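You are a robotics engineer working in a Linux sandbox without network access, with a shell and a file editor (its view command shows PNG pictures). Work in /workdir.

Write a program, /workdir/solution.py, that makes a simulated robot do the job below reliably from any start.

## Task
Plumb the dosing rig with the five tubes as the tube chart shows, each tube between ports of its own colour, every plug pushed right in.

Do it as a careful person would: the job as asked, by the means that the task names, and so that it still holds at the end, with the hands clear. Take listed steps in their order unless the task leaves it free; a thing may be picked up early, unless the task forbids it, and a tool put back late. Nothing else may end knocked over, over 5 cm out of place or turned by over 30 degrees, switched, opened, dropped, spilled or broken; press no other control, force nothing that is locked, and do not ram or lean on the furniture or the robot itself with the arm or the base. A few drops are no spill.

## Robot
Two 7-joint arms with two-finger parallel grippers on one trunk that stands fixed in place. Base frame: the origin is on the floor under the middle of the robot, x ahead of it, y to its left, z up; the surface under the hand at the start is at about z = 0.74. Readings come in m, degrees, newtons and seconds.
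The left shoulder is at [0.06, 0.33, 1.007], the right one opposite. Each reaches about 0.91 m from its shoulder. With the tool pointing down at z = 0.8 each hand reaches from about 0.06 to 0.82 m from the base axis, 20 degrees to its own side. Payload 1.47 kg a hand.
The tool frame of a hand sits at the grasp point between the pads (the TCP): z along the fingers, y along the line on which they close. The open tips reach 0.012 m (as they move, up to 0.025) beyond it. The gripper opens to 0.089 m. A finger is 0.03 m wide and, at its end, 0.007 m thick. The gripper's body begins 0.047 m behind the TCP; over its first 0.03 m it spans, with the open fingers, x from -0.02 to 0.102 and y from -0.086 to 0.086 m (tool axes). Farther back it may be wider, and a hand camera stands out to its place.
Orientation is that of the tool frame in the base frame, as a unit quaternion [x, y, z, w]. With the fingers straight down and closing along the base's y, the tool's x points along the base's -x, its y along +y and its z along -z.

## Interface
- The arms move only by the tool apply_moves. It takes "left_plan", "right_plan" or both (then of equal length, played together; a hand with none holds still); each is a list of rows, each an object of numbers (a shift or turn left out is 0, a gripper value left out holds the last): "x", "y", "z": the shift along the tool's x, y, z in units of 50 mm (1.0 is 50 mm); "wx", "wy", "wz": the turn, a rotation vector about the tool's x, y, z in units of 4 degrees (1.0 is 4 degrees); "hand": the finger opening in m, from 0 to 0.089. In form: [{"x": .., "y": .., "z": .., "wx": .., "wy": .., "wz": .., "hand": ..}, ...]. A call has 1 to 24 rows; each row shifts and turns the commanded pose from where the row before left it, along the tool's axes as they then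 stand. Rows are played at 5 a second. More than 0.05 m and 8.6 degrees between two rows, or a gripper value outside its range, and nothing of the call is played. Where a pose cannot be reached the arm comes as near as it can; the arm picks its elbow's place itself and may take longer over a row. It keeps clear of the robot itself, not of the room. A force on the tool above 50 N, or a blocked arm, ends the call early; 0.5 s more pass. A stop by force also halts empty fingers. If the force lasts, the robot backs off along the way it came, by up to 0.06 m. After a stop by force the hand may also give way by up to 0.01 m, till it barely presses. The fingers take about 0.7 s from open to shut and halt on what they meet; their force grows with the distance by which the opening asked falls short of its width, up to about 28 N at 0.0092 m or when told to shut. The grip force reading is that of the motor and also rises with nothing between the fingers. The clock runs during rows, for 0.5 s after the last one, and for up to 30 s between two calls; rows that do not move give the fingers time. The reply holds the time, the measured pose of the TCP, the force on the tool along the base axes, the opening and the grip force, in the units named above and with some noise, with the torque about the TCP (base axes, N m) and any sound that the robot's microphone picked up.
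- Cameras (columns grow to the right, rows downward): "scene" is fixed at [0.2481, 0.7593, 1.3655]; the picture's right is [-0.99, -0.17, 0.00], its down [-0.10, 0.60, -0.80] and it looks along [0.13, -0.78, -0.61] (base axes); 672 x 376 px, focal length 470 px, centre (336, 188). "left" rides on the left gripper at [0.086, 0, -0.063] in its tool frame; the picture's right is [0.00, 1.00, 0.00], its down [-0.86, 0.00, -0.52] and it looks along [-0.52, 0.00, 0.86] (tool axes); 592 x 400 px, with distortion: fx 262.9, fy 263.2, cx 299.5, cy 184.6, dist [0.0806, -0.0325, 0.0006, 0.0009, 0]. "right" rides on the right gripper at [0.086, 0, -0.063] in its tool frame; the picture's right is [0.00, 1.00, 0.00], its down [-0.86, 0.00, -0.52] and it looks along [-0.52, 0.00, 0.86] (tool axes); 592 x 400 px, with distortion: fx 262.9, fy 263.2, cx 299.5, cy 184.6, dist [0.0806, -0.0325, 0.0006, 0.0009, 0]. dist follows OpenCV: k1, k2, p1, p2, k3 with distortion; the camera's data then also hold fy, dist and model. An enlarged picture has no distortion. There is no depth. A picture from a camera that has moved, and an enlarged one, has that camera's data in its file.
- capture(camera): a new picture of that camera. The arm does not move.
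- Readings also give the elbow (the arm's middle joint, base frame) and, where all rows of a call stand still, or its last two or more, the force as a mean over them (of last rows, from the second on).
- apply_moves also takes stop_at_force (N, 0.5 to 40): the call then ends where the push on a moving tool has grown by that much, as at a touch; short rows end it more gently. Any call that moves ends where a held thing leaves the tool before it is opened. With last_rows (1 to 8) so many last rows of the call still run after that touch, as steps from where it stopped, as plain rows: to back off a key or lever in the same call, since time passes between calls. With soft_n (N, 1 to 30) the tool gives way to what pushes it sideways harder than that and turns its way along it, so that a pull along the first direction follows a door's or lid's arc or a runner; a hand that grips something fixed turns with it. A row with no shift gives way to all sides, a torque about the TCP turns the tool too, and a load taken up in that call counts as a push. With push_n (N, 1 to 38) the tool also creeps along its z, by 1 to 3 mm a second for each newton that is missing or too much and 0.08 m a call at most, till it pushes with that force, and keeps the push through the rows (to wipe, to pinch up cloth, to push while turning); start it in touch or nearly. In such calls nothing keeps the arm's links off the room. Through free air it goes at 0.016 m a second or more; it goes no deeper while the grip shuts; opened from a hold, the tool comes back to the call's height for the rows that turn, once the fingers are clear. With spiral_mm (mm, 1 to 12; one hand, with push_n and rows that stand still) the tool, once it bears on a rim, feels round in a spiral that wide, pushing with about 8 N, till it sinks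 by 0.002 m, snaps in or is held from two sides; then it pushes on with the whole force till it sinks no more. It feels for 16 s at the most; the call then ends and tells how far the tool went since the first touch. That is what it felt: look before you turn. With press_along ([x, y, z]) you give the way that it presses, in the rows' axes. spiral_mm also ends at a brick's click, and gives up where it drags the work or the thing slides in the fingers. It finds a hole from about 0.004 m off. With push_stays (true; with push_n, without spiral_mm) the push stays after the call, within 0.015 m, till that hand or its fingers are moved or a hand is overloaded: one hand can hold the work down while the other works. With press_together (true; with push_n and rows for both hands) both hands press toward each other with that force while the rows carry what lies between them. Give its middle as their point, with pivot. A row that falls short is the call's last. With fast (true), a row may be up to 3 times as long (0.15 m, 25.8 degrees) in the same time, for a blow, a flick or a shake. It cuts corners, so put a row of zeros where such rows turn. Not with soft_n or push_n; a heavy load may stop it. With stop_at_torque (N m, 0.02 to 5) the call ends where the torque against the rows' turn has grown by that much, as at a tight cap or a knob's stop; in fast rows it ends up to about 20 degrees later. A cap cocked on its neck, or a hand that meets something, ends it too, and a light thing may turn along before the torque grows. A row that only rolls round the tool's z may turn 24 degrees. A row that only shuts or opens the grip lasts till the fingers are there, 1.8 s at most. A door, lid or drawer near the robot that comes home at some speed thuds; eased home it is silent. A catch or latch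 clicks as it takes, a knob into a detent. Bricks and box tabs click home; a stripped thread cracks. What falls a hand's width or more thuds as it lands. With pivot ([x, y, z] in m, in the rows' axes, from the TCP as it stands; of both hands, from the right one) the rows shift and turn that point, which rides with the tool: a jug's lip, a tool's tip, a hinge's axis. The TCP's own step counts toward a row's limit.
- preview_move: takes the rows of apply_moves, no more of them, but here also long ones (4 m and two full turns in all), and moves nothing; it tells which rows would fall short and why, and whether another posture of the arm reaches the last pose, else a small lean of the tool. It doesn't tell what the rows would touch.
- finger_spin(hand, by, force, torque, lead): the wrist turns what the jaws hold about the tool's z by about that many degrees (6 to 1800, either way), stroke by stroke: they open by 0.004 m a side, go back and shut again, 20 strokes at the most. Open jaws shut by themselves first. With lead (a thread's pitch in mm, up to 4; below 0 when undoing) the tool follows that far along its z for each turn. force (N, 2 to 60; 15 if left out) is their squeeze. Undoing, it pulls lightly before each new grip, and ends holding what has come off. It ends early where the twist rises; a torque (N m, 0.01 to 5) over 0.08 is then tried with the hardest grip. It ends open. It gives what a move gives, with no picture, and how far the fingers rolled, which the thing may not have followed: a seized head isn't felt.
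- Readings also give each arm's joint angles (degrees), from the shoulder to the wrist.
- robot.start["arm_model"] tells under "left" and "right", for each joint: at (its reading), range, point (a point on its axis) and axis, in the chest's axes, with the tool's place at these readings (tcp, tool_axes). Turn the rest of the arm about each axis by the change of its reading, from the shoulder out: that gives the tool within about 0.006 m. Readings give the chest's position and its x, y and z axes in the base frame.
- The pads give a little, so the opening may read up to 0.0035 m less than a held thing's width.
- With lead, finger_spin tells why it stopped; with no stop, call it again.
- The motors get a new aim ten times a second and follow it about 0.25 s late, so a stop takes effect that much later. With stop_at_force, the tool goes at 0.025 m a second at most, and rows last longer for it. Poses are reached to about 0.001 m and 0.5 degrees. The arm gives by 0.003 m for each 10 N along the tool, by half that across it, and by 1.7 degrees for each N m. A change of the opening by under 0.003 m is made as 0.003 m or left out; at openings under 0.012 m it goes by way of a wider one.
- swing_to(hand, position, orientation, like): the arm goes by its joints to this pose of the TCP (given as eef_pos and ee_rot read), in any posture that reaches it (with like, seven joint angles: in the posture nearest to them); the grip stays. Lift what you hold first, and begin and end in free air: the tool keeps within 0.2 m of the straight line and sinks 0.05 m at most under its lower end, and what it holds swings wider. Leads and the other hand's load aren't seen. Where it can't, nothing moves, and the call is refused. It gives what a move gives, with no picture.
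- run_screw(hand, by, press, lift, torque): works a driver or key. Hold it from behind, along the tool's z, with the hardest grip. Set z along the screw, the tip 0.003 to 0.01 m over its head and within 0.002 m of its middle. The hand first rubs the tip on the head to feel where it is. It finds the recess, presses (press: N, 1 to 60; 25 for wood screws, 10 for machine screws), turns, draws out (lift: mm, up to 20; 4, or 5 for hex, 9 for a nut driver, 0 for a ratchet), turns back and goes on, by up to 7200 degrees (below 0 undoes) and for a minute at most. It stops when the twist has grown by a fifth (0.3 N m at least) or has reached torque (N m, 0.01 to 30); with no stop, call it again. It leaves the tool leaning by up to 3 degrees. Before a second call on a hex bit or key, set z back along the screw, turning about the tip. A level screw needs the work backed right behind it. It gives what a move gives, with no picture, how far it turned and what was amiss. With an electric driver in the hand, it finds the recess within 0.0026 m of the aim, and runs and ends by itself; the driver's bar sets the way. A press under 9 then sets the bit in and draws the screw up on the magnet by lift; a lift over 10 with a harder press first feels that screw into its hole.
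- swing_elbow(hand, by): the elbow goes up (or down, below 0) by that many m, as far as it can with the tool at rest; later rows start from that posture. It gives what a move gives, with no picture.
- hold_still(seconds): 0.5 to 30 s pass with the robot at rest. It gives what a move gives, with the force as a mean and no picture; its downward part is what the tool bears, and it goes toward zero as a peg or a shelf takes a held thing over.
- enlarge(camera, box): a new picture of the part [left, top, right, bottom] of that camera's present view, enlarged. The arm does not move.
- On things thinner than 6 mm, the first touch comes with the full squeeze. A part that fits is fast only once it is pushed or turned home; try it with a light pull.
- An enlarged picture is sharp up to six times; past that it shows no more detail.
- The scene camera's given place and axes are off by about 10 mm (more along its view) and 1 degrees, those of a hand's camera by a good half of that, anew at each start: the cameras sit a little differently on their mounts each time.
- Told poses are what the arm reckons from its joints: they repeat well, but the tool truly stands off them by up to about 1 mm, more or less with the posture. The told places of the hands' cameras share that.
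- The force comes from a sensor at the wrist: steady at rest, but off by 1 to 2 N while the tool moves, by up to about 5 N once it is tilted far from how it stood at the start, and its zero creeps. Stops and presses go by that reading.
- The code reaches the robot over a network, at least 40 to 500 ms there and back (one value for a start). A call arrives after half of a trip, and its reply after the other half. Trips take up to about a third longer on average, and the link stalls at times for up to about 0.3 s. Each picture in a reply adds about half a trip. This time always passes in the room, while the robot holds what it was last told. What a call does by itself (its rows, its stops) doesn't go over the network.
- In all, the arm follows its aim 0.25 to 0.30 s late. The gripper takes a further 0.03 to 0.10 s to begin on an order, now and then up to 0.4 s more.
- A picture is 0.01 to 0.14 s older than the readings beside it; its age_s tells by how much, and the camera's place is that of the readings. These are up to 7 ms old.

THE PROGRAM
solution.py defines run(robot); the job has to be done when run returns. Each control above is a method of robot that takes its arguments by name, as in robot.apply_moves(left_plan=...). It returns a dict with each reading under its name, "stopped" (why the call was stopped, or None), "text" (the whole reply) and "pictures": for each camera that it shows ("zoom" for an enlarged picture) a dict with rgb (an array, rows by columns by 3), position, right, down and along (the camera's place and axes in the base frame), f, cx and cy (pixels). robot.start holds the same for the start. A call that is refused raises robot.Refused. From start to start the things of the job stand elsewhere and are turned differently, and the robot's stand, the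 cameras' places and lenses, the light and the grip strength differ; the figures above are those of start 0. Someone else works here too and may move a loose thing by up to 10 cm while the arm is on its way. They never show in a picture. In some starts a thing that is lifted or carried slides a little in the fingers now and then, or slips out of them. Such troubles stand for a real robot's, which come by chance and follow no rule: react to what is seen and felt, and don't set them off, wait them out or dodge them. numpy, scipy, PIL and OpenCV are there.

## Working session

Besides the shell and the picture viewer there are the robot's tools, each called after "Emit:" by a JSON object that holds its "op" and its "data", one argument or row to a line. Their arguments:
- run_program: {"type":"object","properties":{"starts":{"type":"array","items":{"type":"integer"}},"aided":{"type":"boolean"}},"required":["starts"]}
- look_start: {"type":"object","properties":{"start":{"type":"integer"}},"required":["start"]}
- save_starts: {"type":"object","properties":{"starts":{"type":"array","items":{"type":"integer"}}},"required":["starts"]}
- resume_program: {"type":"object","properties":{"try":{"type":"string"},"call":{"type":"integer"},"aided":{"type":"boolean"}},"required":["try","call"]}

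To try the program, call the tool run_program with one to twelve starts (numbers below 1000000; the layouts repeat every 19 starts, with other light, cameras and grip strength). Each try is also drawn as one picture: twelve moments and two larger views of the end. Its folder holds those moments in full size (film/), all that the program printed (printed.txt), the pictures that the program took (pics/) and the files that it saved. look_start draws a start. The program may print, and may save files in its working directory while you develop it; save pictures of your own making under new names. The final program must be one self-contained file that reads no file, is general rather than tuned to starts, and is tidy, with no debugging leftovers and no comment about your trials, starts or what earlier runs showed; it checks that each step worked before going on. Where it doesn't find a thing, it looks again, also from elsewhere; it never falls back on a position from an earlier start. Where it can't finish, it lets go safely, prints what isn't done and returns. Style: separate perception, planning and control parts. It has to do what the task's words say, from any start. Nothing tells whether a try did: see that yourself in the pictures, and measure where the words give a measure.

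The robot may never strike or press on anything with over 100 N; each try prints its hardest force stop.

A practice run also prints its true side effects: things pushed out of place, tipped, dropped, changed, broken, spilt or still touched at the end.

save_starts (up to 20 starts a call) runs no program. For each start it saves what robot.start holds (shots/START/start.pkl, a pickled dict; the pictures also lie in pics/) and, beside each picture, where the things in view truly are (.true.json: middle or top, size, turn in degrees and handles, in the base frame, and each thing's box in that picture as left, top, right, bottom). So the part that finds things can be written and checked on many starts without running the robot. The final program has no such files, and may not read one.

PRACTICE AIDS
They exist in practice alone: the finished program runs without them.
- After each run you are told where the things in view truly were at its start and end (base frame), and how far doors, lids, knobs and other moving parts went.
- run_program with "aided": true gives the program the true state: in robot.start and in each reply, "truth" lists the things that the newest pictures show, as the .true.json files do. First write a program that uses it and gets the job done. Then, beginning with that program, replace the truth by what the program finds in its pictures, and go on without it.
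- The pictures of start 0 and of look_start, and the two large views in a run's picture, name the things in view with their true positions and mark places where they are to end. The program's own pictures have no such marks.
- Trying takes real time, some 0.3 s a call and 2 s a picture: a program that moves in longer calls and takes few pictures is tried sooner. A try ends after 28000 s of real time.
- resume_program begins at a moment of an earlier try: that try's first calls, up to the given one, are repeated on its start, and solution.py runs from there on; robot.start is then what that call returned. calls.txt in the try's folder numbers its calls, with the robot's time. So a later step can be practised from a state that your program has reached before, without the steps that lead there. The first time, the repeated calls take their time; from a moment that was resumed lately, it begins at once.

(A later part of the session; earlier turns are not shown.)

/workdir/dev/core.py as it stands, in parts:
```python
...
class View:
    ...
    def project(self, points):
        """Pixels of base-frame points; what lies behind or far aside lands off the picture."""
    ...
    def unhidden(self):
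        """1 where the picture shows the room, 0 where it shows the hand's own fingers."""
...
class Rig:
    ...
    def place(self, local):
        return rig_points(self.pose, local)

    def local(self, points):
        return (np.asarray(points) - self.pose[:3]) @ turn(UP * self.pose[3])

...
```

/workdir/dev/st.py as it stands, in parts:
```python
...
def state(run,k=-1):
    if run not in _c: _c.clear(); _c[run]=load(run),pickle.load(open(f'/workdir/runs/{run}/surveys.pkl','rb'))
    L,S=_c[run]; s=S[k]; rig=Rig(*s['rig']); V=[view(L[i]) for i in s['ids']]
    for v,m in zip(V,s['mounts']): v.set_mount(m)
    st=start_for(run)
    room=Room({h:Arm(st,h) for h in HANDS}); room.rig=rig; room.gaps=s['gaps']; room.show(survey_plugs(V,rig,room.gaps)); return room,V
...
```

```bash
cd /workdir && cat dev/ld.py dev/st.py dev/sm.py dev/e8.py; ls runs/025_start33 runs/025_start33/film; grep -n -A12 "SURVEY [01] " runs/025_start33/trace.txt | cut -c1-200; grep -n TRANSFER runs/025_start33/trace.txt
```

```text
import sys,pickle,numpy as np,cv2,json,glob,time,os
sys.path.insert(0,'/workdir/dev')
import core
from core import *
np.set_printoptions(precision=4,suppress=True,linewidth=220)
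def load(run):
    L=pickle.load(open(f'/workdir/runs/{run}/log.pkl','rb'))
    for e in L: e['pic']['rgb']=cv2.imdecode(e['pic']['rgb'],1)
    return L
def start_of(n): return pickle.load(open(f'/workdir/shots/{n}/start.pkl','rb'))
def gains_of(n):
    st=start_of(n); return {h:colour_gains(View(st['pictures'][h],h,0.0887)) for h in HANDS}
def view(e,gains=None,rig=None):
    h=e['cam']
    return View(e['pic'],h,e['read'][h+'_opening'],e['gains'] if 'gains' in e else gains[h] if gains else 1.0,e['mount'] if 'mount' in e else rig.mounts[h] if rig else np.zeros(6))
def views(L,gains=None,rig=None): return [view(e,gains,rig) for e in L]
def big(v,S=2): return cv2.resize(v.rgb[:,:,::-1],None,fx=S,fy=S,interpolation=cv2.INTER_CUBIC)
def px(v,P,S): return np.round((v.project(P)+0.5)*S-0.5).astype(np.int32)
def draw_plug(v,p,img=None,S=2,col=(255,0,255)):
    if img is None: img=big(v,S)
    along,radius,angle,_,_,lo,hi=CONTOUR
    sight=unit(v.position-p.centre); lat=unit(np.cross(p.axis,sight)); c=p.axis@sight
    P=p.centre+along[:,None]*p.axis+radius[:,None]*(np.sin(angle)[:,None]*lat+np.cos(angle)[:,None]*np.cross(lat,p.axis))
    for u in px(v,P[(c>=lo)&(c<=hi)],S): cv2.circle(img,tuple(u.tolist()),1,col,-1)
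    cv2.circle(img,tuple(px(v,p.at(SPIGOT_END),S).tolist()),2,(0,0,255),-1)
    if p.tube is not None:
        for k,u in enumerate(px(v,p.tube,S)): cv2.circle(img,tuple(u.tolist()),1,(0,0,255) if p.covered is not None and p.covered[k] else (255,255,255),-1)
    return img
def tool(e):
    h=e['cam']; return np.array(e['read'][h+'_eef_pos']),Rotation.from_quat(e['read'][h+'_ee_rot']).as_matrix()
def start_for(run):
    f=f'/workdir/runs/{run}/start.pkl'
    return pickle.load(open(f,'rb')) if os.path.exists(f) else start_of(int(run.split('start')[1])%19)
from ld import *
_c={}
def state(run,k=-1):
    if run not in _c: _c.clear(); _c[run]=load(run),pickle.load(open(f'/workdir/runs/{run}/surveys.pkl','rb'))
    L,S=_c[run]; s=S[k]; rig=Rig(*s['rig']); V=[view(L[i]) for i in s['ids']]
    for v,m in zip(V,s['mounts']): v.set_mount(m)
    st=start_for(run)
    room=Room({h:Arm(st,h) for h in HANDS}); room.rig=rig; room.gaps=s['gaps']; room.show(survey_plugs(V,rig,room.gaps)); return room,V
def show(room,V,S=1.4):
    ims=[]
    for v in V[:4]:
        im=big(v,S)
        for p in room.plugs: draw_plug(v,p,im,S)
        ims.append(im)
    cv2.imwrite('/workdir/dev/v.png',np.vstack([np.hstack(ims[:2]),np.hstack(ims[2:])]))
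def tell(room,T):
    if T is None: return None
    return '%s %s %s dip %d -> %d cost %.1f grip %.1f sl %d az %d'%(T.hand[0],T.plug.colour[0],room.rig.local(T.plug.centre).round(2),np.degrees(np.arcsin(-T.plug.axis[2])),T.port,T.cost,T.grip.cost,np.degrees(T.grip.slant).round(),np.degrees(np.arcsin(T.front[1])).round())
def why(room):
    for p in room.plugs:
        if p.port is None: print('  ',p.colour[:4],room.rig.local(p.centre).round(3),p.axis.round(2),'m%.2f'%p.match,'->',p.partner and p.partner.port,'%.2f'%getattr(p,'score',0))
    for cost,plug,port in open_moves(room):
        G=plan_grips(room,plug,slant_for(port))
        print('  move %.1f'%cost,plug.colour[0],room.rig.local(plug.centre).round(2),port,'grips',len(G),[(len(seat_postures(room,h,G[0].hold,port)),(lambda t:t and (round(t.cost,1),t.info))(plan_transfer(room,h,plug,port,G[0]))) for h in HANDS] if G else '')
if __name__=='__main__':
    for a in sys.argv[1:]:
        run,k=(a.split(':')+['-1'])[:2]; room,V=state(run,int(k)); print(a,room.rig.pose); why(room); show(room,V)
import sys,re
# summary of a run's transfers
for run in sys.argv[1:]:
    print('==',run); out=''
    for l in open(f'/workdir/runs/{run}/trace.txt'):
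        if l.startswith('TRANSFER'): out+='\n'+l[9:].strip()
        elif l.startswith('SURVEY'):
            m=re.search(r' n (\d+)',l)
            if m.group(1)!='10': out+=' [n=%s]'%m.group(1)
        elif l.startswith('>>') and 'gap' not in l and 'calls' not in l: out+=' | '+l[3:].strip()
        elif 'REFUSED' in l: out+=' REF'
        elif 'push_n' in l: out+=' sp'+re.search(r'\[-?[\d.e-]+, -?[\d.e-]+',l.split('spiral_mm')[1]).group(0) if re.search(r'\[-?[\d.e-]+, -?[\d.e-]+',l.split('spiral_mm')[1]) else ' sp?'
        elif 'snap' in l: out+=' snap'+re.search(r'F \[[^,]*,[^,]*, ([^\]]*)',prev).group(1)
        if ' F [' in l: prev=l
    print(out[1:])
def run(robot):
    s=robot.start
    h=min(HANDS,key=lambda h:s[h+'_opening'])
    hands=Hands.__new__(Hands); hands.robot=robot; hands.reading=s
    p0,R0=hands.pose(h)
    def truth():
        tr=robot.capture(camera=h)['truth']; t=min([t for t in tr if 'tube plug' in t['name']],key=lambda t:np.linalg.norm(t['centre']-p0)); return t['centre'],t['tilt'],t['yaw']
    T=truth(); print(h,p0,T)
    bore=np.array(T[0])-0.018*UP
    hands.slide(h,p0+0.014*UP,step=0.004)
    r=hands.call('hold_still',seconds=0.6); F0=hands.force(h); M0=np.array(r[h+'_ft_torque']); print('zero',F0,M0,truth())
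    hands.slide(h,p0,R0,step=0.003)
    r=hands.call('hold_still',seconds=0.6)
    for k in range(1,16):
        p,R=hands.pose(h); F=hands.force(h)-F0; M=np.array(r[h+'_ft_torque'])-M0+np.cross(p-bore,F)
        print(k,((p-p0)*1e3).round(1),np.degrees(turn_of(R@R0.T)).round(1),F.round(1),M.round(2),'SNAP' if hands.heard('snap') else '',r['stopped'] or '')
        if F[2]>36 or hands.heard('snap'): break
        shift=-0.002*UP+F*[1,1,0]*0.0003; spin=M*[1,1,0]*4.0
        row=dict(zip(('x','y','z','wx','wy','wz'),map(float,np.r_[R.T@shift/0.05,R.T@spin/4])))
        r=hands.call('apply_moves',**{h+'_plan':[row,{},{},{}]},pivot=(R.T@(bore-p)).tolist())
    print(truth())
runs/025_start33:
calls.txt
film
film.png
log.pkl
pics
printed.txt
solution.py
start.pkl
surveys.pkl
trace.txt

runs/025_start33/film:
00_0s.png
01_36s.png
02_64s.png
03_100s.png
04_147s.png
05_189s.png
06_283s.png
07_359s.png
08_505s.png
09_717s.png
10_796s.png
11_910s.png
27:SURVEY 0 [4, 5, 10, 11] n 10 in []
28-      gree [-0.258 -0.099  0.008] [-0.09 -0.99  0.06] m0.70 err [-0. -2. -2.] port None -> 2 0.42
29-      gree [-0.169 -0.049  0.009] [-0.13 -0.99  0.09] m0.63 err [-1. -1. -2.] port None -> 3 0.40
30-      gree [-0.231  0.208  0.007] [0.1  0.99 0.02] m0.61 err [-2. -2. -1.] port None -> 0 0.42
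31-      gree [-0.131  0.258  0.007] [0.15 0.99 0.04] m0.56 err [-2. -1.  0.] port None -> 1 0.40
32-      blue [-0.263 -0.216  0.007] [ 0.11 -0.99 -0.02] m0.68 err [-0. -1. -0.] port None -> 6 0.48
33-      blue [-0.192  0.152  0.008] [0.27 0.96 0.05] m0.65 err [-3. -1. -0.] port None -> 7 0.54
34-      blue [-0.2    0.074  0.009] [ 0.53  0.85 -0.02] m0.63 err [-1. -0. -2.] port None -> 4 0.48
35-      blue [-0.321 -0.118 -0.01 ] [-0.53 -0.84 -0.12] m0.48 err [ -4.   5. -13.] port None -> 5 0.54
36-      yell [-0.076 -0.065  0.009] [ 0.02 -1.    0.07] m0.62 err [-0. -0. -2.] port None -> 9 0.48
37-      yell [-0.089  0.243  0.007] [-0.02  1.   -0.01] m0.58 err [-2. -1. -0.] port None -> 8 0.48
38-TRANSFER r g [-0.13  0.26  0.01] dip -2 -> 4 cost 2.0 grip 0.5 sl 84 d3.6 o34 az 36 (0, 0)
39-27 apply r t 52.7 w65+4.4 [0.3948, -0.2168, 1.02] q [35, -12, -24, 120, 10, 88, -150] F [0.1, -0.3, -0.4] o 0.0336  
--
98:SURVEY 1 [17, 18, 19, 20] n 10 in [4]
99-      gree [ 0.    -0.021  0.068] [-0. -0. -1.] m1.00 err [-1.  0.  1.] port 4 -> 3 0.62
100-      gree [-0.258 -0.099  0.008] [-0.1  -0.99  0.06] m0.70 err [-0. -2. -2.] port None -> 2 0.41
101-      gree [-0.231  0.208  0.008] [0.1  1.   0.01] m0.60 err [-2. -2. -1.] port None -> 1 0.41
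102-      gree [-0.043 -0.219  0.018] [-0.56 -0.6  -0.57] m0.54 err [ 2. -0. -0.] port None -> 0 0.62
103-      blue [-0.263 -0.216  0.008] [ 0.1  -0.99 -0.05] m0.67 err [-0. -1. -1.] port None -> 5 0.47
104-      blue [-0.2    0.074  0.008] [0.55 0.83 0.04] m0.67 err [-1. -1. -1.] port None -> 4 0.47
105-      blue [-0.192  0.152  0.009] [0.27 0.96 0.05] m0.64 err [-3. -0. -1.] port None -> 7 0.52
106-      blue [-0.322 -0.116 -0.012] [-0.56 -0.7  -0.45] m0.52 err [ -3.   2. -10.] port None -> 6 0.52
107-      yell [-0.076 -0.065  0.008] [ 0.02 -1.    0.05] m0.63 err [-0. -0. -2.] port None -> 9 0.49
108-      yell [-0.088  0.243  0.008] [-0.02  1.    0.01] m0.58 err [-2. -1. -1.] port None -> 8 0.49
109-TRANSFER l g [-0.04 -0.22  0.02] dip 35 -> 6 cost 2.6 grip 2.2 sl 80 d4.7 o34 az -12 (0, 0)
110-76 apply l t 139.6 w166+3.4 [0.4417, 0.0847, 1.0374] q [33, -14, 4, 124, -9, 59, 40] F [0.2, 0.0, 0.3] o 0.0336  
38:TRANSFER r g [-0.13  0.26  0.01] dip -2 -> 4 cost 2.0 grip 0.5 sl 84 d3.6 o34 az 36 (0, 0)
109:TRANSFER l g [-0.04 -0.22  0.02] dip 35 -> 6 cost 2.6 grip 2.2 sl 80 d4.7 o34 az -12 (0, 0)
179:TRANSFER r b [-0.19  0.15  0.01] dip -2 -> 1 cost 1.9 grip 0.3 sl 84 d4.8 o34 az 12 (0, 0)
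267:TRANSFER r b [-0.09 -0.04  0.02] dip 43 -> 3 cost 1.4 grip 1.0 sl 84 d7.6 o34 az 0 (0, 0)
350:TRANSFER r g [-0.26 -0.1   0.01] dip -5 -> 2 cost 2.7 grip 0.3 sl 84 d4.8 o34 az -12 (0, 1)
438:TRANSFER r g [-0.12  0.26  0.02] dip 30 -> 0 cost 0.6 grip 0.2 sl 84 d7.5 o34 az 0 (0, 0)
525:TRANSFER r y [-0.09  0.24  0.01] dip -2 -> 9 cost 7.0 grip 0.8 sl 84 d5.4 o34 az -50 (2, 1)
614:TRANSFER l y [-0.09 -0.12  0.02] dip 44 -> 8 cost 0.3 grip 0.0 sl 80 d9.6 o34 az 0 (0, 0)
```

```bash
cd /workdir && python3 dev/sm.py runs/025_start37 runs/025_start29 2>&1 | cut -c1-220 | head -80
```

```text
== runs/025_start37
Traceback (most recent call last):
  File "/workdir/dev/sm.py", line 5, in <module>
    for l in open(f'/workdir/runs/{run}/trace.txt'):
             ~~~~^^^^^^^^^^^^^^^^^^^^^^^^^^^^^^^^^^
FileNotFoundError: [Errno 2] No such file or directory: '/workdir/runs/runs/025_start37/trace.txt'
```

```bash
cd /workdir && sed -n 166,266p runs/025_start33/trace.txt | cut -c1-210
```

```text
122 swing r t 210.2 w231+2.2 [0.4411, -0.1759, 1.0369] q [16, -24, 8, 133, -3, 57, 25] F [0.6, -0.5, 0.2] o 0.0884  
123 capture {'camera': 'right'} view 29
SURVEY 2 [26, 27, 28, 29] n 10 in [4, 6]
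      gree [ 0.    -0.021  0.068] [-0. -0. -1.] m1.00 err [-1.  0.  1.] port 4 -> 1 0.36
      gree [ 0.014 -0.12   0.053] [-0. -0. -1.] m1.00 err [-0.  0.  0.] port 6 -> 0 0.36
      gree [-0.258 -0.099  0.008] [-0.09 -0.99  0.06] m0.69 err [-0. -2. -2.] port None -> 3 0.41
      gree [-0.231  0.208  0.008] [0.09 1.   0.01] m0.61 err [-2. -2. -1.] port None -> 2 0.41
      blue [-0.263 -0.216  0.008] [ 0.15 -0.99  0.05] m0.66 err [-1. -1. -2.] port None -> 5 0.47
      blue [-0.2    0.074  0.008] [0.54 0.84 0.01] m0.65 err [-1. -0. -1.] port None -> 4 0.47
      blue [-0.192  0.152  0.008] [0.27 0.96 0.04] m0.64 err [-2. -0. -0.] port None -> 7 0.52
      blue [-0.321 -0.118 -0.01 ] [-0.56 -0.75 -0.35] m0.48 err [ -4.   3. -12.] port None -> 6 0.52
      yell [-0.076 -0.065  0.008] [ 0.01 -1.    0.05] m0.62 err [ 0. -0. -1.] port None -> 9 0.50
      yell [-0.088  0.243  0.009] [-0.01  1.    0.05] m0.55 err [-2. -0. -2.] port None -> 8 0.50
TRANSFER r b [-0.19  0.15  0.01] dip -2 -> 1 cost 1.9 grip 0.3 sl 84 d4.8 o34 az 12 (0, 0)
124 apply r t 223.6 w259+5.5 [0.4411, -0.1758, 1.0368] q [16, -24, 8, 133, -3, 57, 25] F [0.5, -0.3, 0.1] o 0.0336  
125 swing r t 226.8 w265+2.1 [0.3327, 0.1316, 0.8223] q [85, 21, -27, 120, 21, 34, 150] F [0.4, -0.2, 0.2] o 0.0336  
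126 apply r t 227.6 w267+0.4 [0.3339, 0.1316, 0.824] q [85, 21, -27, 120, 21, 34, 150] F [0.3, -0.3, 0.1] o 0.0336  
127 enlarge {'camera': 'right', 'box': [215, 139, 390, 257]} view 30
     fit m0.72 moved [-2.1 -0.3 -1.1] 3.1 deg axis [ 0.281  0.96  -0.008] truth [-0.4 -0.1  1. ]
128 apply r t 228.8 w268+0.6 [0.3328, 0.1374, 0.791] q [84, 27, -26, 117, 22, 35, 150] F [0.4, -0.8, 0.4] o 0.0336  
129 enlarge {'camera': 'right', 'box': [197, 163, 407, 305]} view 31
     fit m0.66 moved [ 0.1  0.4 -0.7] 0.4 deg axis [ 0.281  0.96  -0.002] truth [-0.6 -0.5  1.6]
130 apply r t 229.7 w269+0.5 [0.3335, 0.1391, 0.7837] q [83, 28, -25, 116, 23, 34, 149] F [0.4, -0.1, 0.2] o 0.0336  
131 apply r t 231.9 w270+1.0 [0.3339, 0.1399, 0.7662] q [82, 31, -23, 116, 25, 32, 148] F [0.4, -0.1, 0.8] o 0.0336 {'stop_at_force': 3} ["stopped in row 7 (right hand): touch lies on the row's line, as far alo
132 apply r t 232.7 w271+0.4 [0.334, 0.1397, 0.7672] q [82, 30, -23, 116, 25, 32, 148] F [0.5, -0.4, 0.3] o 0.0336  
133 apply r t 233.8 w271+1.2 [0.3339, 0.1396, 0.7671] q [82, 30, -23, 116, 25, 32, 148] F [0.6, -0.2, 0.4] o 0.0148  
134 apply r t 235.0 w272+1.8 [0.3333, 0.1404, 0.7922] q [84, 27, -25, 116, 22, 35, 150] F [0.3, -0.3, -0.1] o 0.0148  
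135 swing r t 236.8 w274+3.5 [0.3656, 0.0848, 0.982] q [40, 2, 12, 114, 3, 56, 157] F [0.5, -0.5, -0.3] o 0.0148  
136 swing r t 238.0 w278+2.6 [0.371, -0.0535, 1.0798] q [26, -12, 7, 112, 16, 81, 143] F [0.1, -0.2, 0.1] o 0.0148  ['heard: thud, thud']
137 swing r t 239.1 w280+1.8 [0.4206, -0.0403, 1.0586] q [22, 3, 2, 101, 28, 88, 144] F [0.6, -0.1, -0.5] o 0.0148  
138 swing r t 241.0 w282+3.1 [0.4435, 0.0627, 0.9695] q [36, 20, -4, 95, 33, 77, 146] F [0.2, -0.1, -0.6] o 0.0148  
139 swing r t 243.0 w285+3.0 [0.4448, 0.0952, 0.9453] q [49, 35, -8, 71, 14, 90, 165] F [-0.3, 0.2, -0.4] o 0.0148  
140 swing r t 244.6 w288+2.6 [0.4539, 0.1157, 0.9163] q [66, 55, -8, 50, -27, 104, 169] F [-0.1, 0.7, -0.2] o 0.0148  
141 swing r t 246.2 w291+2.7 [0.4671, 0.1215, 0.8899] q [63, 57, 13, 67, -72, 106, 166] F [0.9, 0.2, -0.4] o 0.0148  
142 swing r t 247.7 w293+4.1 [0.4875, 0.1301, 0.8775] q [61, 45, 10, 101, -103, 90, 162] F [1.3, -0.4, -0.4] o 0.0148  
143 swing r t 248.9 w298+1.9 [0.5111, 0.134, 0.8691] q [62, 44, 5, 98, -98, 80, 142] F [1.4, -0.3, -0.6] o 0.0148  
144 enlarge {'camera': 'right', 'box': [194, 208, 412, 356]} view 32
     fit m0.86 moved [-1.7 -0.7 -1.7] 1.6 deg axis [-0.031  0.005 -1.   ] truth [-0.3  1.2  2.2]
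     fit m0.86 moved [-1.5 -0.7 -2. ] 1.8 deg axis [-0.035  0.006 -0.999] truth [-0.4  1.2  2.5]
     ring [-2.4 -0.7  0. ]
145 apply r t 250.1 w300+1.8 [0.5104, 0.1344, 0.8551] q [63, 48, 4, 96, -99, 82, 144] F [1.3, -0.8, 0.1] o 0.0148  
146 enlarge {'camera': 'right', 'box': [196, 214, 414, 361]} view 33
     fit m0.87 moved [ 0.5 -0.1 -0.3] 0.1 deg axis [ 0.007  0.004 -1.   ] truth [-0.5  2.   2.8]
     fit m0.87 moved [ 0.6 -0.1 -0.4] 0.1 deg axis [ 0.006  0.004 -1.   ] truth [-0.6  2.   2.9]
     ring [-0.  -0.1  0. ]
147 apply r t 251.1 w303+1.4 [0.5091, 0.1339, 0.8468] q [63, 48, 4, 96, -98, 82, 145] F [1.3, -0.2, -0.1] o 0.0148  
148 hold_ r t 252.2 w305+1.5 [0.5092, 0.1339, 0.847] q [63, 48, 4, 96, -98, 82, 145] F [1.3, -0.4, -0.1] M [0.0, 0.05, 0.01] o 0.0148  
149 apply r t 253.8 w306+2.3 [0.5094, 0.1344, 0.8378] q [64, 50, 4, 96, -99, 82, 145] F [1.9, -0.7, 0.5] o 0.0148 {'stop_at_force': 2.5} 
150 apply r t 262.9 w308+15.2 [0.5099, 0.1345, 0.8305] q [64, 51, 3, 96, -100, 83, 146] F [1.3, -1.5, 1.7] o 0.0148 {'push_n': 10, 'spiral_mm': 5} ['the right : [-0.0001, 0.0002, -0.0043]', 'stopped in row 3 (r
151 apply r t 264.1 w324+1.6 [0.5098, 0.1345, 0.8304] q [64, 51, 3, 96, -100, 83, 146] F [-1.1, -3.1, 7.2] M [-0.07, 0.04, -0.05] o 0.0148  
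152 apply r t 265.3 w325+2.1 [0.5098, 0.1341, 0.8305] q [64, 51, 3, 96, -100, 83, 146] F [-2.3, -3.3, 10.4] M [-0.12, -0.04, -0.04] o 0.0148  
153 apply r t 266.5 w327+1.8 [0.5099, 0.1341, 0.8304] q [64, 51, 3, 96, -100, 82, 146] F [-1.3, -2.6, 12.4] M [-0.09, -0.1, 0.01] o 0.0148  
154 apply r t 267.7 w329+1.6 [0.5098, 0.134, 0.8302] q [64, 51, 3, 96, -100, 83, 147] F [-0.4, -1.1, 14.1] M [-0.06, -0.18, 0.05] o 0.0148  
155 apply r t 268.8 w331+1.7 [0.5098, 0.1337, 0.8299] q [64, 51, 3, 96, -100, 82, 147] F [0.9, -0.6, 15.9] M [-0.06, -0.23, 0.06] o 0.0148  
156 apply r t 270.0 w332+1.6 [0.5098, 0.1337, 0.8295] q [64, 51, 3, 96, -100, 82, 147] F [0.0, -1.1, 17.7] M [-0.08, -0.23, 0.03] o 0.0148  
157 apply r t 271.2 w334+1.8 [0.5102, 0.1338, 0.8254] q [64, 51, 4, 96, -100, 82, 147] F [2.7, 0.7, 12.9] M [0.0, -0.18, 0.05] o 0.0148  ['heard: snap']
158 apply r t 272.6 w336+1.9 [0.5101, 0.1338, 0.8254] q [64, 51, 4, 96, -100, 82, 147] F [1.2, -0.6, 0.1] o 0.0256  
159 apply r t 273.4 w338+0.9 [0.5076, 0.1311, 0.8276] q [64, 50, 4, 97, -100, 81, 146] F [1.3, -0.5, 0.0] o 0.0256  
160 apply r t 275.0 w339+1.8 [0.4778, 0.1367, 0.8324] q [66, 48, 5, 99, -98, 84, 146] F [1.4, -0.6, -0.1] o 0.0256  
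161 enlarge {'camera': 'right', 'box': [201, 155, 389, 283]} view 34
     fit m0.67 moved [-0.  -0.  -3.5] 0.5 deg axis [ 0.002  0.008 -1.   ] truth [1.3 0.8 0.5]
>>    gap 1 -0.000502470802405397
162 apply r t 276.7 w341+2.0 [0.4531, 0.1425, 0.8387] q [68, 47, 6, 100, -96, 86, 146] F [1.3, -0.4, 0.0] o 0.0256 {'stop_at_force': 8} 
163 apply r t 282.5 w343+6.6 [0.4535, 0.1417, 0.9701] q [66, 30, 8, 105, -93, 85, 134] F [1.5, -0.4, -0.2] o 0.0256 {'stop_at_force': 5} 
164 swing r t 283.5 w350+1.3 [0.4539, 0.1413, 1.0193] q [66, 25, 8, 105, -92, 85, 129] F [1.5, -0.5, -0.1] o 0.0256  
165 swing r t 286.4 w351+3.5 [0.4408, -0.1762, 1.0376] q [18, -24, 6, 132, -4, 58, 26] F [0.3, -0.3, 0.0] o 0.0256  
166 apply r t 287.8 w355+1.6 [0.4408, -0.176, 1.0376] q [18, -24, 6, 132, -4, 58, 26] F [0.3, -0.3, 0.0] o 0.0884  
167 capture {'camera': 'right'} view 35
168 swing r t 292.2 w357+5.0 [0.3941, -0.2168, 1.0199] q [35, -13, -24, 120, 10, 87, -150] F [-0.1, 0.5, -0.1] o 0.0884  
169 capture {'camera': 'right'} view 36
170 swing r t 295.6 w363+3.9 [0.0596, -0.65, 1.0379] q [-84, -5, -6, 110, 0, 105, -143] F [0.7, -0.4, 0.0] o 0.0884  
171 swing l t 298.6 w367+3.4 [0.3941, 0.1265, 1.02] q [23, -7, -2, 116, 18, 85, -144] F [0.6, 0.2, 0.6] o 0.0888  
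172 capture {'camera': 'left'} view 37
173 swing l t 303.0 w371+4.9 [0.4416, 0.0848, 1.0378] q [32, -14, 5, 124, -9, 59, 40] F [0.6, 0.4, 0.1] o 0.0888  
174 capture {'camera': 'left'} view 38
175 swing l t 309.1 w379+6.5 [0.4039, 0.0144, 0.914] q [35, 12, 7, 110, 0, 70, -137] F [0.6, 0.1, 0.6] o 0.0888  
176 capture {'camera': 'left'} view 39
177 swing l t 310.6 w386+1.8 [0.4389, 0.223, 0.9733] q [17, 0, -6, 114, 7, 84, -143] F [0.2, 0.4, 0.9] o 0.0888  
178 swing l t 311.8 w388+1.4 [0.4375, 0.2786, 0.9727] q [8, -2, -14, 120, 22, 84, -148] F [0.5, -0.1, 0.5] o 0.0888  
179 capture {'camera': 'left'} view 40
180 swing l t 314.9 w390+3.4 [0.4534, 0.2439, 0.9938] q [13, -19, -2, 134, 4, 58, -43] F [0.5, 0.2, 0.4] o 0.0888  
181 swing l t 317.0 w394+2.3 [0.4601, 0.1643, 0.9962] q [10, -26, 14, 147, 2, 32, 24] F [0.8, 0.2, 0.5] o 0.0888  
182 capture {'camera': 'left'} view 41
183 swing r t 318.8 w397+2.0 [0.3103, -0.5257, 1.0358] q [-47, -4, 2, 110, 8, 106, -156] F [0.4, -0.1, -0.2] o 0.0884  
184 swing r t 321.0 w399+2.6 [0.4033, -0.1037, 0.9145] q [27, 1, 6, 123, 0, 68, -145] F [-0.5, 0.8, -0.2] o 0.0884  
185 capture {'camera': 'right'} view 42
186 swing r t 323.3 w403+2.4 [0.4311, -0.3046, 0.9729] q [10, -2, -9, 116, 4, 86, -152] F [-0.1, 0.4, -0.2] o 0.0884  
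187 swing r t 324.5 w405+1.4 [0.4346, -0.3675, 0.9726] q [1, 0, -19, 116, 19, 88, -158] F [0.3, 0.0, -1.1] o 0.0884  
188 capture {'camera': 'right'} view 43
189 swing r t 327.7 w407+3.4 [0.4451, -0.3152, 0.9974] q [4, -22, -6, 135, 8, 61, -58] F [0.3, -0.2, -0.1] o 0.0884  
190 swing r t 329.6 w411+2.3 [0.4581, -0.2535, 0.9961] q [2, -32, 9, 152, 11, 34, 4] F [0.8, 0.0, 0.1] o 0.0884  
191 capture {'camera': 'right'} view 44
SURVEY 3 [35, 36, 37, 38, 39, 40, 41, 42, 43, 44] n 8 in [1, 4, 6]
      gree [ 0.    -0.021  0.068] [-0. -0. -1.] m1.00 err [-1.  0.  1.] port 4 -> 1 0.81
      gree [ 0.014 -0.12   0.053] [-0. -0. -1.] m1.00 err [-0.  0.  0.] port 6 -> 0 0.81
      gree [-0.259 -0.099  0.008] [-0.11 -0.99  0.03] m0.70 err [-0. -1.  0.] port None -> 3 0.93
      gree [-0.232  0.208  0.008] [ 0.1  1.  -0. ] m0.60 err [-2. -2.  0.] port None -> 2 0.93
      blue [0.002 0.135 0.078] [-0. -0. -1.] m1.00 err [-2.  0.  1.] port 1 -> 5 0.97
      blue [-0.087 -0.043  0.02 ] [-0.62 -0.37 -0.69] m0.52 err [-1.  1.  1.] port None -> 4 0.97
      yell [-0.089  0.243  0.009] [-0.03  1.    0.05] m0.55 err [-1. -1. -2.] port None -> 7 1.08
      yell [-0.076 -0.065  0.008] [ 0.01 -1.    0.07] m0.42 err [-0. -0. -2.] port None -> 6 1.08
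```

```bash
cd /workdir && python3 dev/sm.py 025_start37 025_start29 2>&1 | cut -c1-250 | head -40; cd dev && python3 st.py 025_start33:2
```

```text
== 025_start37
r b [-0.19 -0.05  0.01] dip -4 -> 1 cost 1.8 grip 0.3 sl 84 d4.7 o34 az 12 (0, 0) sp[-0.0001, 0.0006 snap25.2
l b [-0.08 -0.06  0.02] dip 32 -> 3 cost 0.9 grip 0.2 sl 84 d7.4 o34 az 0 (0, 0) sp[0.0002, -0.0004 snap21.4
l g [-0.18 -0.17  0.01] dip 0 -> 6 cost 2.1 grip 0.5 sl 80 d3.8 o34 az -24 (0, 0) sp[0.0, 0.0001 snap13.7
l g [-0.12  0.06  0.02] dip 38 -> 4 cost 2.4 grip 1.6 sl 89 d3.4 o34 az 0 (0, 0) | setback: the green plug has turned too far in the fingers
r g [-0.12  0.06  0.02] dip 30 -> 4 cost 3.8 grip 3.1 sl 84 d7.8 o34 az 0 (0, 0) sp[0.0013, 0.0002 snap12.4
r g [-0.12  0.12  0.01] dip 0 -> 0 cost 5.4 grip 0.3 sl 84 d5.2 o34 az 12 (2, 3) sp[-0.0005, 0.0002 snap16.3 REF REF REF | a view was left out: the right arm fell short: None REF REF REF | a view was left out: the right arm fell short: None REF REF R
== 025_start29
l b [-0.11 -0.23  0.01] dip -3 -> 3 cost 1.8 grip 0.3 sl 84 d4.3 o34 az -50 (0, 0) sp[-0.0001, -0.0002 snap16.4
r b [-0.11  0.2   0.02] dip 30 -> 1 cost 0.4 grip 0.0 sl 84 d8.6 o34 az 0 (0, 0) | the plug was not put back: the tube is caught | setback: the tube is caught
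r b [-0.09  0.15  0.02] dip 27 -> 1 cost 0.3 grip 0.0 sl 84 d8.6 o34 az 0 (0, 0) | the plug was not put back: the tube is caught | setback: the tube is caught | a view was left out: stopped (right hand): the force on the tool passed its limit at 53 N
r g [-0.17  0.22  0.01] dip -10 -> 4 cost 1.7 grip 0.4 sl 84 d4.0 o34 az 24 (0, 0) | the plug was not put back: the tube is caught | setback: the tube is caught
l b [-0.15 -0.11  0.01] dip -2 -> 3 cost 2.0 grip 0.3 sl 84 d4.6 o34 az -50 (0, 0) sp[-0.0003, -0.0006 snap22.3
r b [-0.2   0.03  0.01] dip -2 -> 5 cost 1.8 grip 0.3 sl 84 d4.9 o34 az 24 (0, 0) | the plug was not put back: the tube is caught | setback: the tube is caught
l y [-0.12 -0.06  0.01] dip -4 -> 9 cost 1.9 grip 0.3 sl 84 d4.6 o34 az -12 (0, 1) sp[-0.0008, 0.0 snap24.7
l y [-0.09 -0.13  0.02] dip 26 -> 8 cost 0.7 grip 0.0 sl 80 d9.6 o34 az 0 (0, 0) sp[-0.0004, -0.0005 snap15.7
l g [-0.24 -0.13  0.01] dip 1 -> 6 cost 1.9 grip 0.4 sl 80 d5.0 o34 az -24 (0, 0) sp[0.0002, -0.0007 snap22.9
r g [-0.11  0.07  0.02] dip 30 -> 4 cost 0.4 grip 0.0 sl 84 d8.6 o34 az 0 (0, 0) | the plug was not put back: the tube is caught | setback: the tube is caught
r g [-0.11 -0.02  0.01] dip 14 -> 4 cost 0.5 grip 0.0 sl 84 d8.6 o34 az 0 (0, 0) | the plug was not put back: the tube is caught | setback: the tube is caught
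r g [-0.07 -0.11  0.01] dip 0 -> 4 cost 1.6 grip 1.1 sl 84 d3.2 o25 az 0 (0, 0) | the plug was not put back: the tube is caught | setback: the tube is caught
r g [-0.07 -0.09  0.01] dip 16 -> 4 cost 1.3 grip 0.4 sl 84 d6.3 o34 az 0 (0, 0) | setback: the tube is caught
l g [-0.07 -0.09  0.01] dip 11 -> 4 cost 2.1 grip 0.9 sl 84 d5.9 o34 az -36 (0, 0) sp[-0.0023, -0.0004 snap26.0
r b [-0.26 -0.39  0.01] dip -2 -> 5 cost 3.4 grip 0.3 sl 84 d4.2 o34 az 24 (0, 0) | the plug was not put back: the tube is caught | setback: the tube is caught
r g [-0.12 -0.28  0.01] dip -4 -> 2 cost 3.5 grip 0.3 sl 84 d4.6 o34 az -12 (0, 1) | setback: the tube is caught | not done: cleaner OUT has no plug; water OUT has no plug; pump IN green has no plug; pump OUT blue has no plug; mixer IN blue has no pl
025_start33:2 [ 0.5289 -0.0052  0.74   -0.0051]
   gree [-0.258 -0.099  0.008] [-0.09 -0.99  0.06] m0.69 -> None 0.41
   gree [-0.231  0.208  0.008] [0.09 1.   0.01] m0.61 -> None 0.41
   blue [-0.263 -0.216  0.008] [ 0.15 -0.99  0.05] m0.66 -> None 0.47
   blue [-0.2    0.074  0.008] [0.54 0.84 0.01] m0.65 -> None 0.47
   blue [-0.192  0.152  0.008] [0.27 0.96 0.04] m0.64 -> None 0.52
   blue [-0.321 -0.118 -0.01 ] [-0.56 -0.75 -0.35] m0.48 -> None 0.52
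   yell [-0.076 -0.065  0.008] [ 0.01 -1.    0.05] m0.62 -> None 0.50
   yell [-0.088  0.243  0.009] [-0.01  1.    0.05] m0.55 -> None 0.50
  move 6.2 g [-0.26 -0.1   0.01] 0 grips 4 [(13, (13.7, (4, 2))), (9, (10.7, (4, 3)))]
  move 4.8 g [-0.26 -0.1   0.01] 2 grips 4 [(10, (23.8, (0, 2))), (9, (7.4, (0, 1)))]
  move 3.0 g [-0.23  0.21  0.01] 0 grips 4 [(22, (5.2, (0, 1))), (14, (3.1, (1, 3)))]
  move 4.7 g [-0.23  0.21  0.01] 2 grips 4 [(12, (3.5, (0, 0))), (12, None)]
  move 4.4 b [-0.26 -0.22  0.01] 1 grips 4 [(22, (5.6, (0, 1))), (18, (3.7, (0, 0)))]
  move 2.8 b [-0.26 -0.22  0.01] 3 grips 4 [(12, (3.3, (0, 1))), (12, (3.1, (0, 1)))]
  move 4.5 b [-0.26 -0.22  0.01] 5 grips 4 [(16, None), (18, (6.6, (3, 1)))]
  move 2.9 b [-0.26 -0.22  0.01] 7 grips 4 [(10, (2.8, (0, 2))), (14, (3.8, (0, 3)))]
  move 4.2 b [-0.2   0.07  0.01] 1 grips 6 [(17, (9.8, (1, 1))), (16, (23.8, (2, 0)))]
  move 5.8 b [-0.2   0.07  0.01] 3 grips 6 [(11, (12.9, (4, 3))), (11, (11.0, (5, 0)))]
  move 4.2 b [-0.2   0.07  0.01] 5 grips 6 [(12, (7.5, (0, 1))), (17, (20.3, (1, 2)))]
  move 5.8 b [-0.2   0.07  0.01] 7 grips 4 [(0, None), (0, None)]
  move 3.5 b [-0.19  0.15  0.01] 1 grips 4 [(22, (3.8, (0, 1))), (18, (1.9, (0, 0)))]
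  move 5.1 b [-0.19  0.15  0.01] 3 grips 4 [(12, (4.3, (0, 1))), (12, None)]
  move 3.4 b [-0.19  0.15  0.01] 5 grips 4 [(16, (2.4, (0, 1))), (18, (11.3, (2, 0)))]
  move 5.0 b [-0.19  0.15  0.01] 7 grips 4 [(10, (4.0, (0, 2))), (14, (5.6, (3, 0)))]
  move 6.3 b [-0.32 -0.12 -0.01] 1 grips 0 
  move 4.8 b [-0.32 -0.12 -0.01] 3 grips 0 
  move 6.3 b [-0.32 -0.12 -0.01] 5 grips 0 
  move 4.8 b [-0.32 -0.12 -0.01] 7 grips 0 
  move 2.0 y [-0.08 -0.06  0.01] 8 grips 3 [(0, None), (0, None)]
  move 0.4 y [-0.08 -0.06  0.01] 9 grips 3 [(11, None), (19, None)]
  move 0.5 y [-0.09  0.24  0.01] 8 grips 3 [(14, None), (15, (9.6, (2, 0)))]
  move 2.1 y [-0.09  0.24  0.01] 9 grips 3 [(11, None), (23, (7.1, (2, 1)))]
```

View /workdir/dev/v.png

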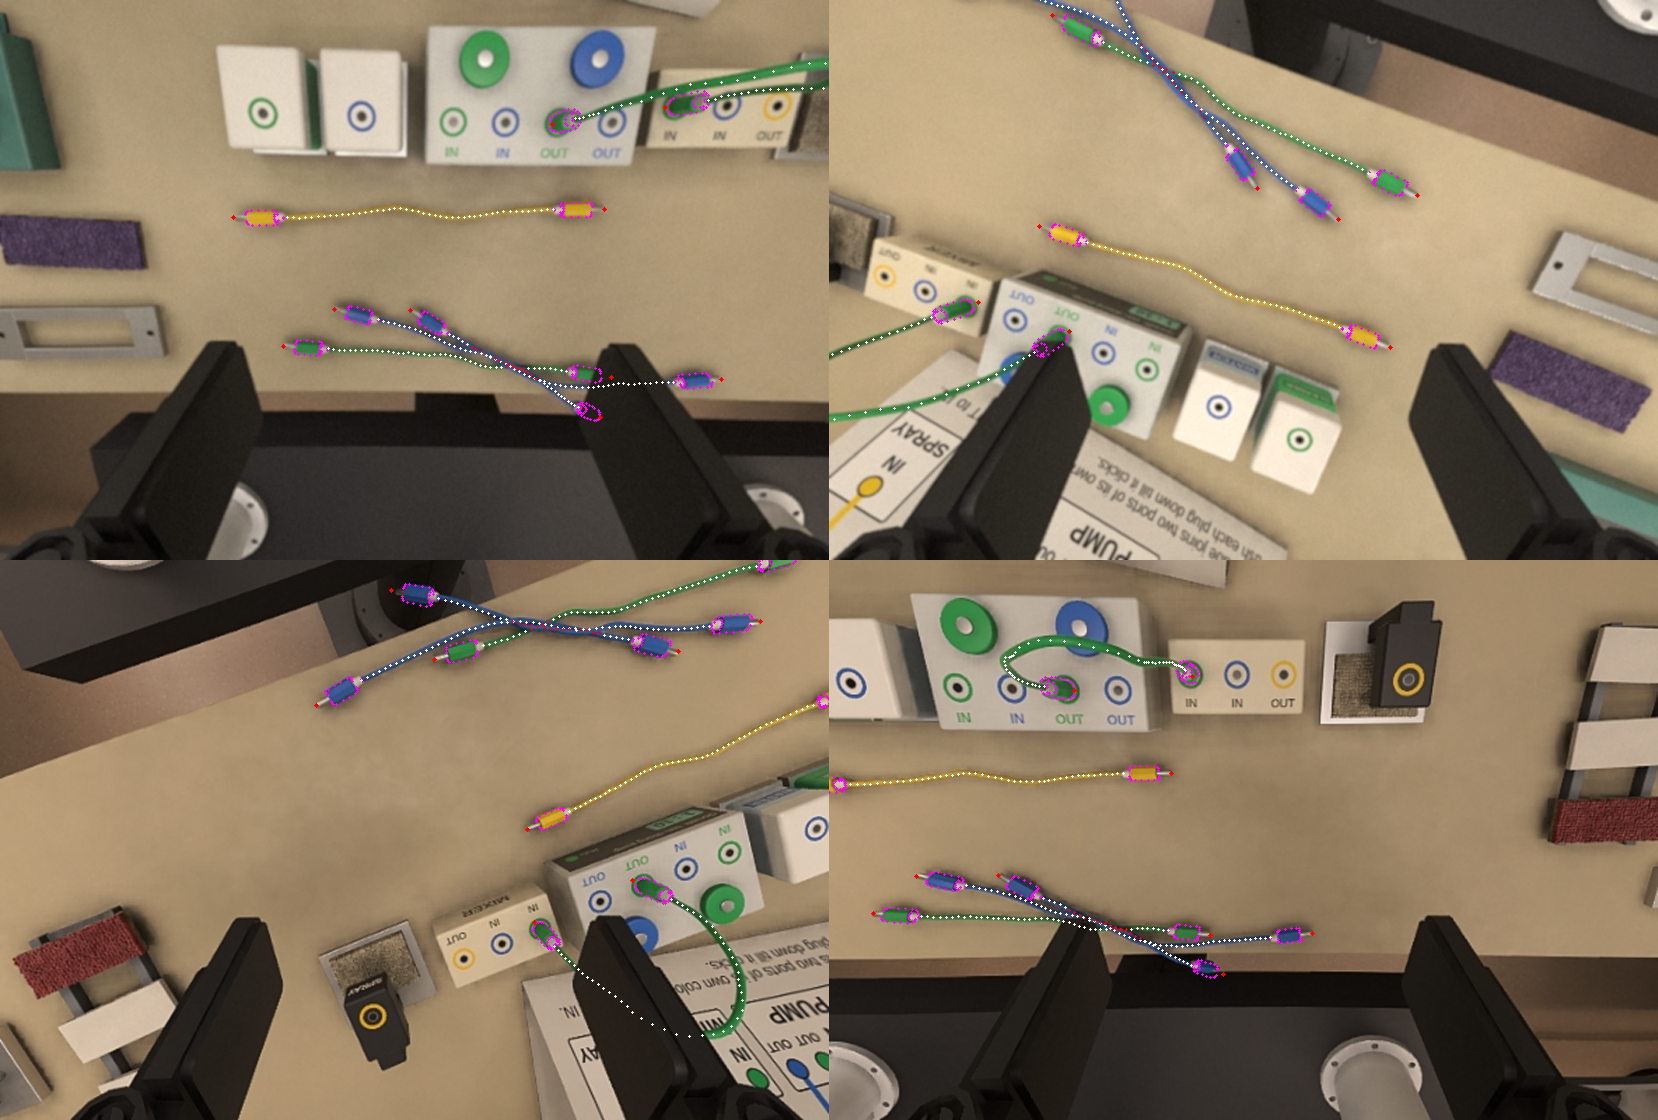

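```bash
cd /workdir/dev && cat > t50.py <<'E'
from st import *
import sys
# top views of the first survey of several runs (orthographic), with covers
def ortho(room,V,S=1500):
    xs=np.arange(0.05,-0.36,-1/S); ys=np.arange(0.36,-0.42,-1/S)
    G=np.stack(np.broadcast_arrays(xs[:,None],ys[None],0.003),-1); P=room.rig.place(G)
    best=np.full(G.shape[:2],-1e9); img=np.zeros(G.shape[:2]+(3,),np.uint8)
    for v in V[:4]:
        u=v.project(P).astype(np.float32); im=cv2.remap(np.uint8(np.clip(v.rgb*v.gains,0,255))[:,:,::-1],u[...,0],u[...,1],cv2.INTER_CUBIC)
        ok=cv2.remap(v.unhidden(),u[...,0],u[...,1],cv2.INTER_LINEAR)>0.99
        s=np.where(ok,-np.linalg.norm(P-v.position,axis=-1),-1e8)
        m=s>best; img[m]=im[m]; best=np.maximum(best,s)
    def px2(p):
        l=room.rig.local(p); return (int((0.36-l[1])*S),int((0.05-l[0])*S))
    for p in room.plugs:
        if p.tube is not None:
            for k,t in enumerate(p.tube):
                if p.covered[k]: cv2.circle(img,px2(t),2,(0,0,255),-1)
    return img
if __name__=='__main__':
    ims=[]
    for a in sys.argv[1:]:
        run,k=(a.split(':')+['0'])[:2]; room,V=state(run,int(k)); im=ortho(room,V,750 if len(sys.argv)>2 else 1800); cv2.putText(im,a,(5,15),0,0.5,(0,0,0),1); ims.append(im)
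    if len(ims)>1:
        while len(ims)%3: ims.append(0*ims[0])
        ims=[np.vstack([np.hstack(ims[i:i+3]) for i in range(0,len(ims),3)])]
    cv2.imwrite('v1.png',ims[0])
E
python3 t50.py 025_start33:2
```

```text
(no output)
```

View /workdir/dev/v1.png

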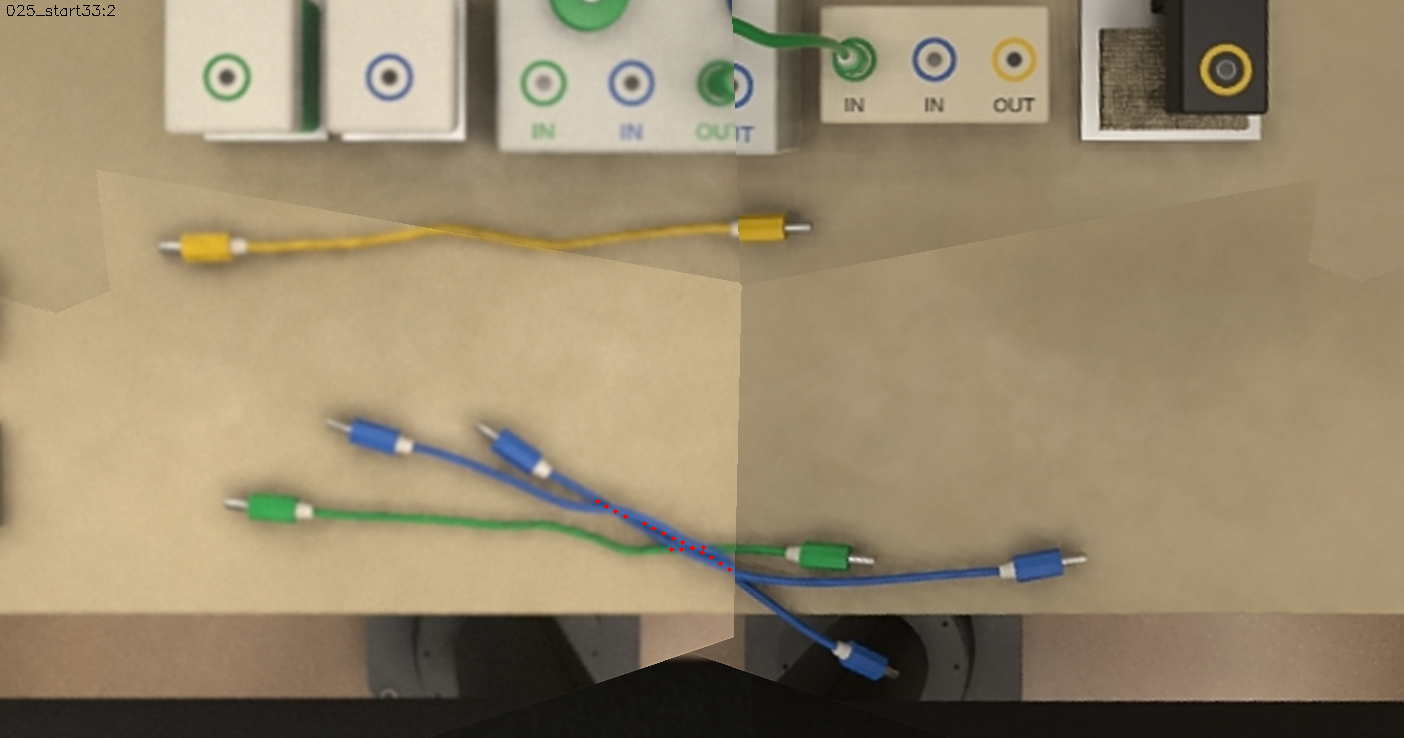

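```bash
cd /workdir/dev && time python3 t50.py 025_start19 025_start20 025_start21 024_start3 025_start23 025_start24 025_start25 025_start26 024_start8 025_start28 025_start29 024_start11 024_start12 024_start13 025_start33 024_start15 025_start35 024_start17 025_start37 2>&1 | tail -3
```

```text
real	1m54.855s
user	1m27.193s
sys	0m0.960s
```

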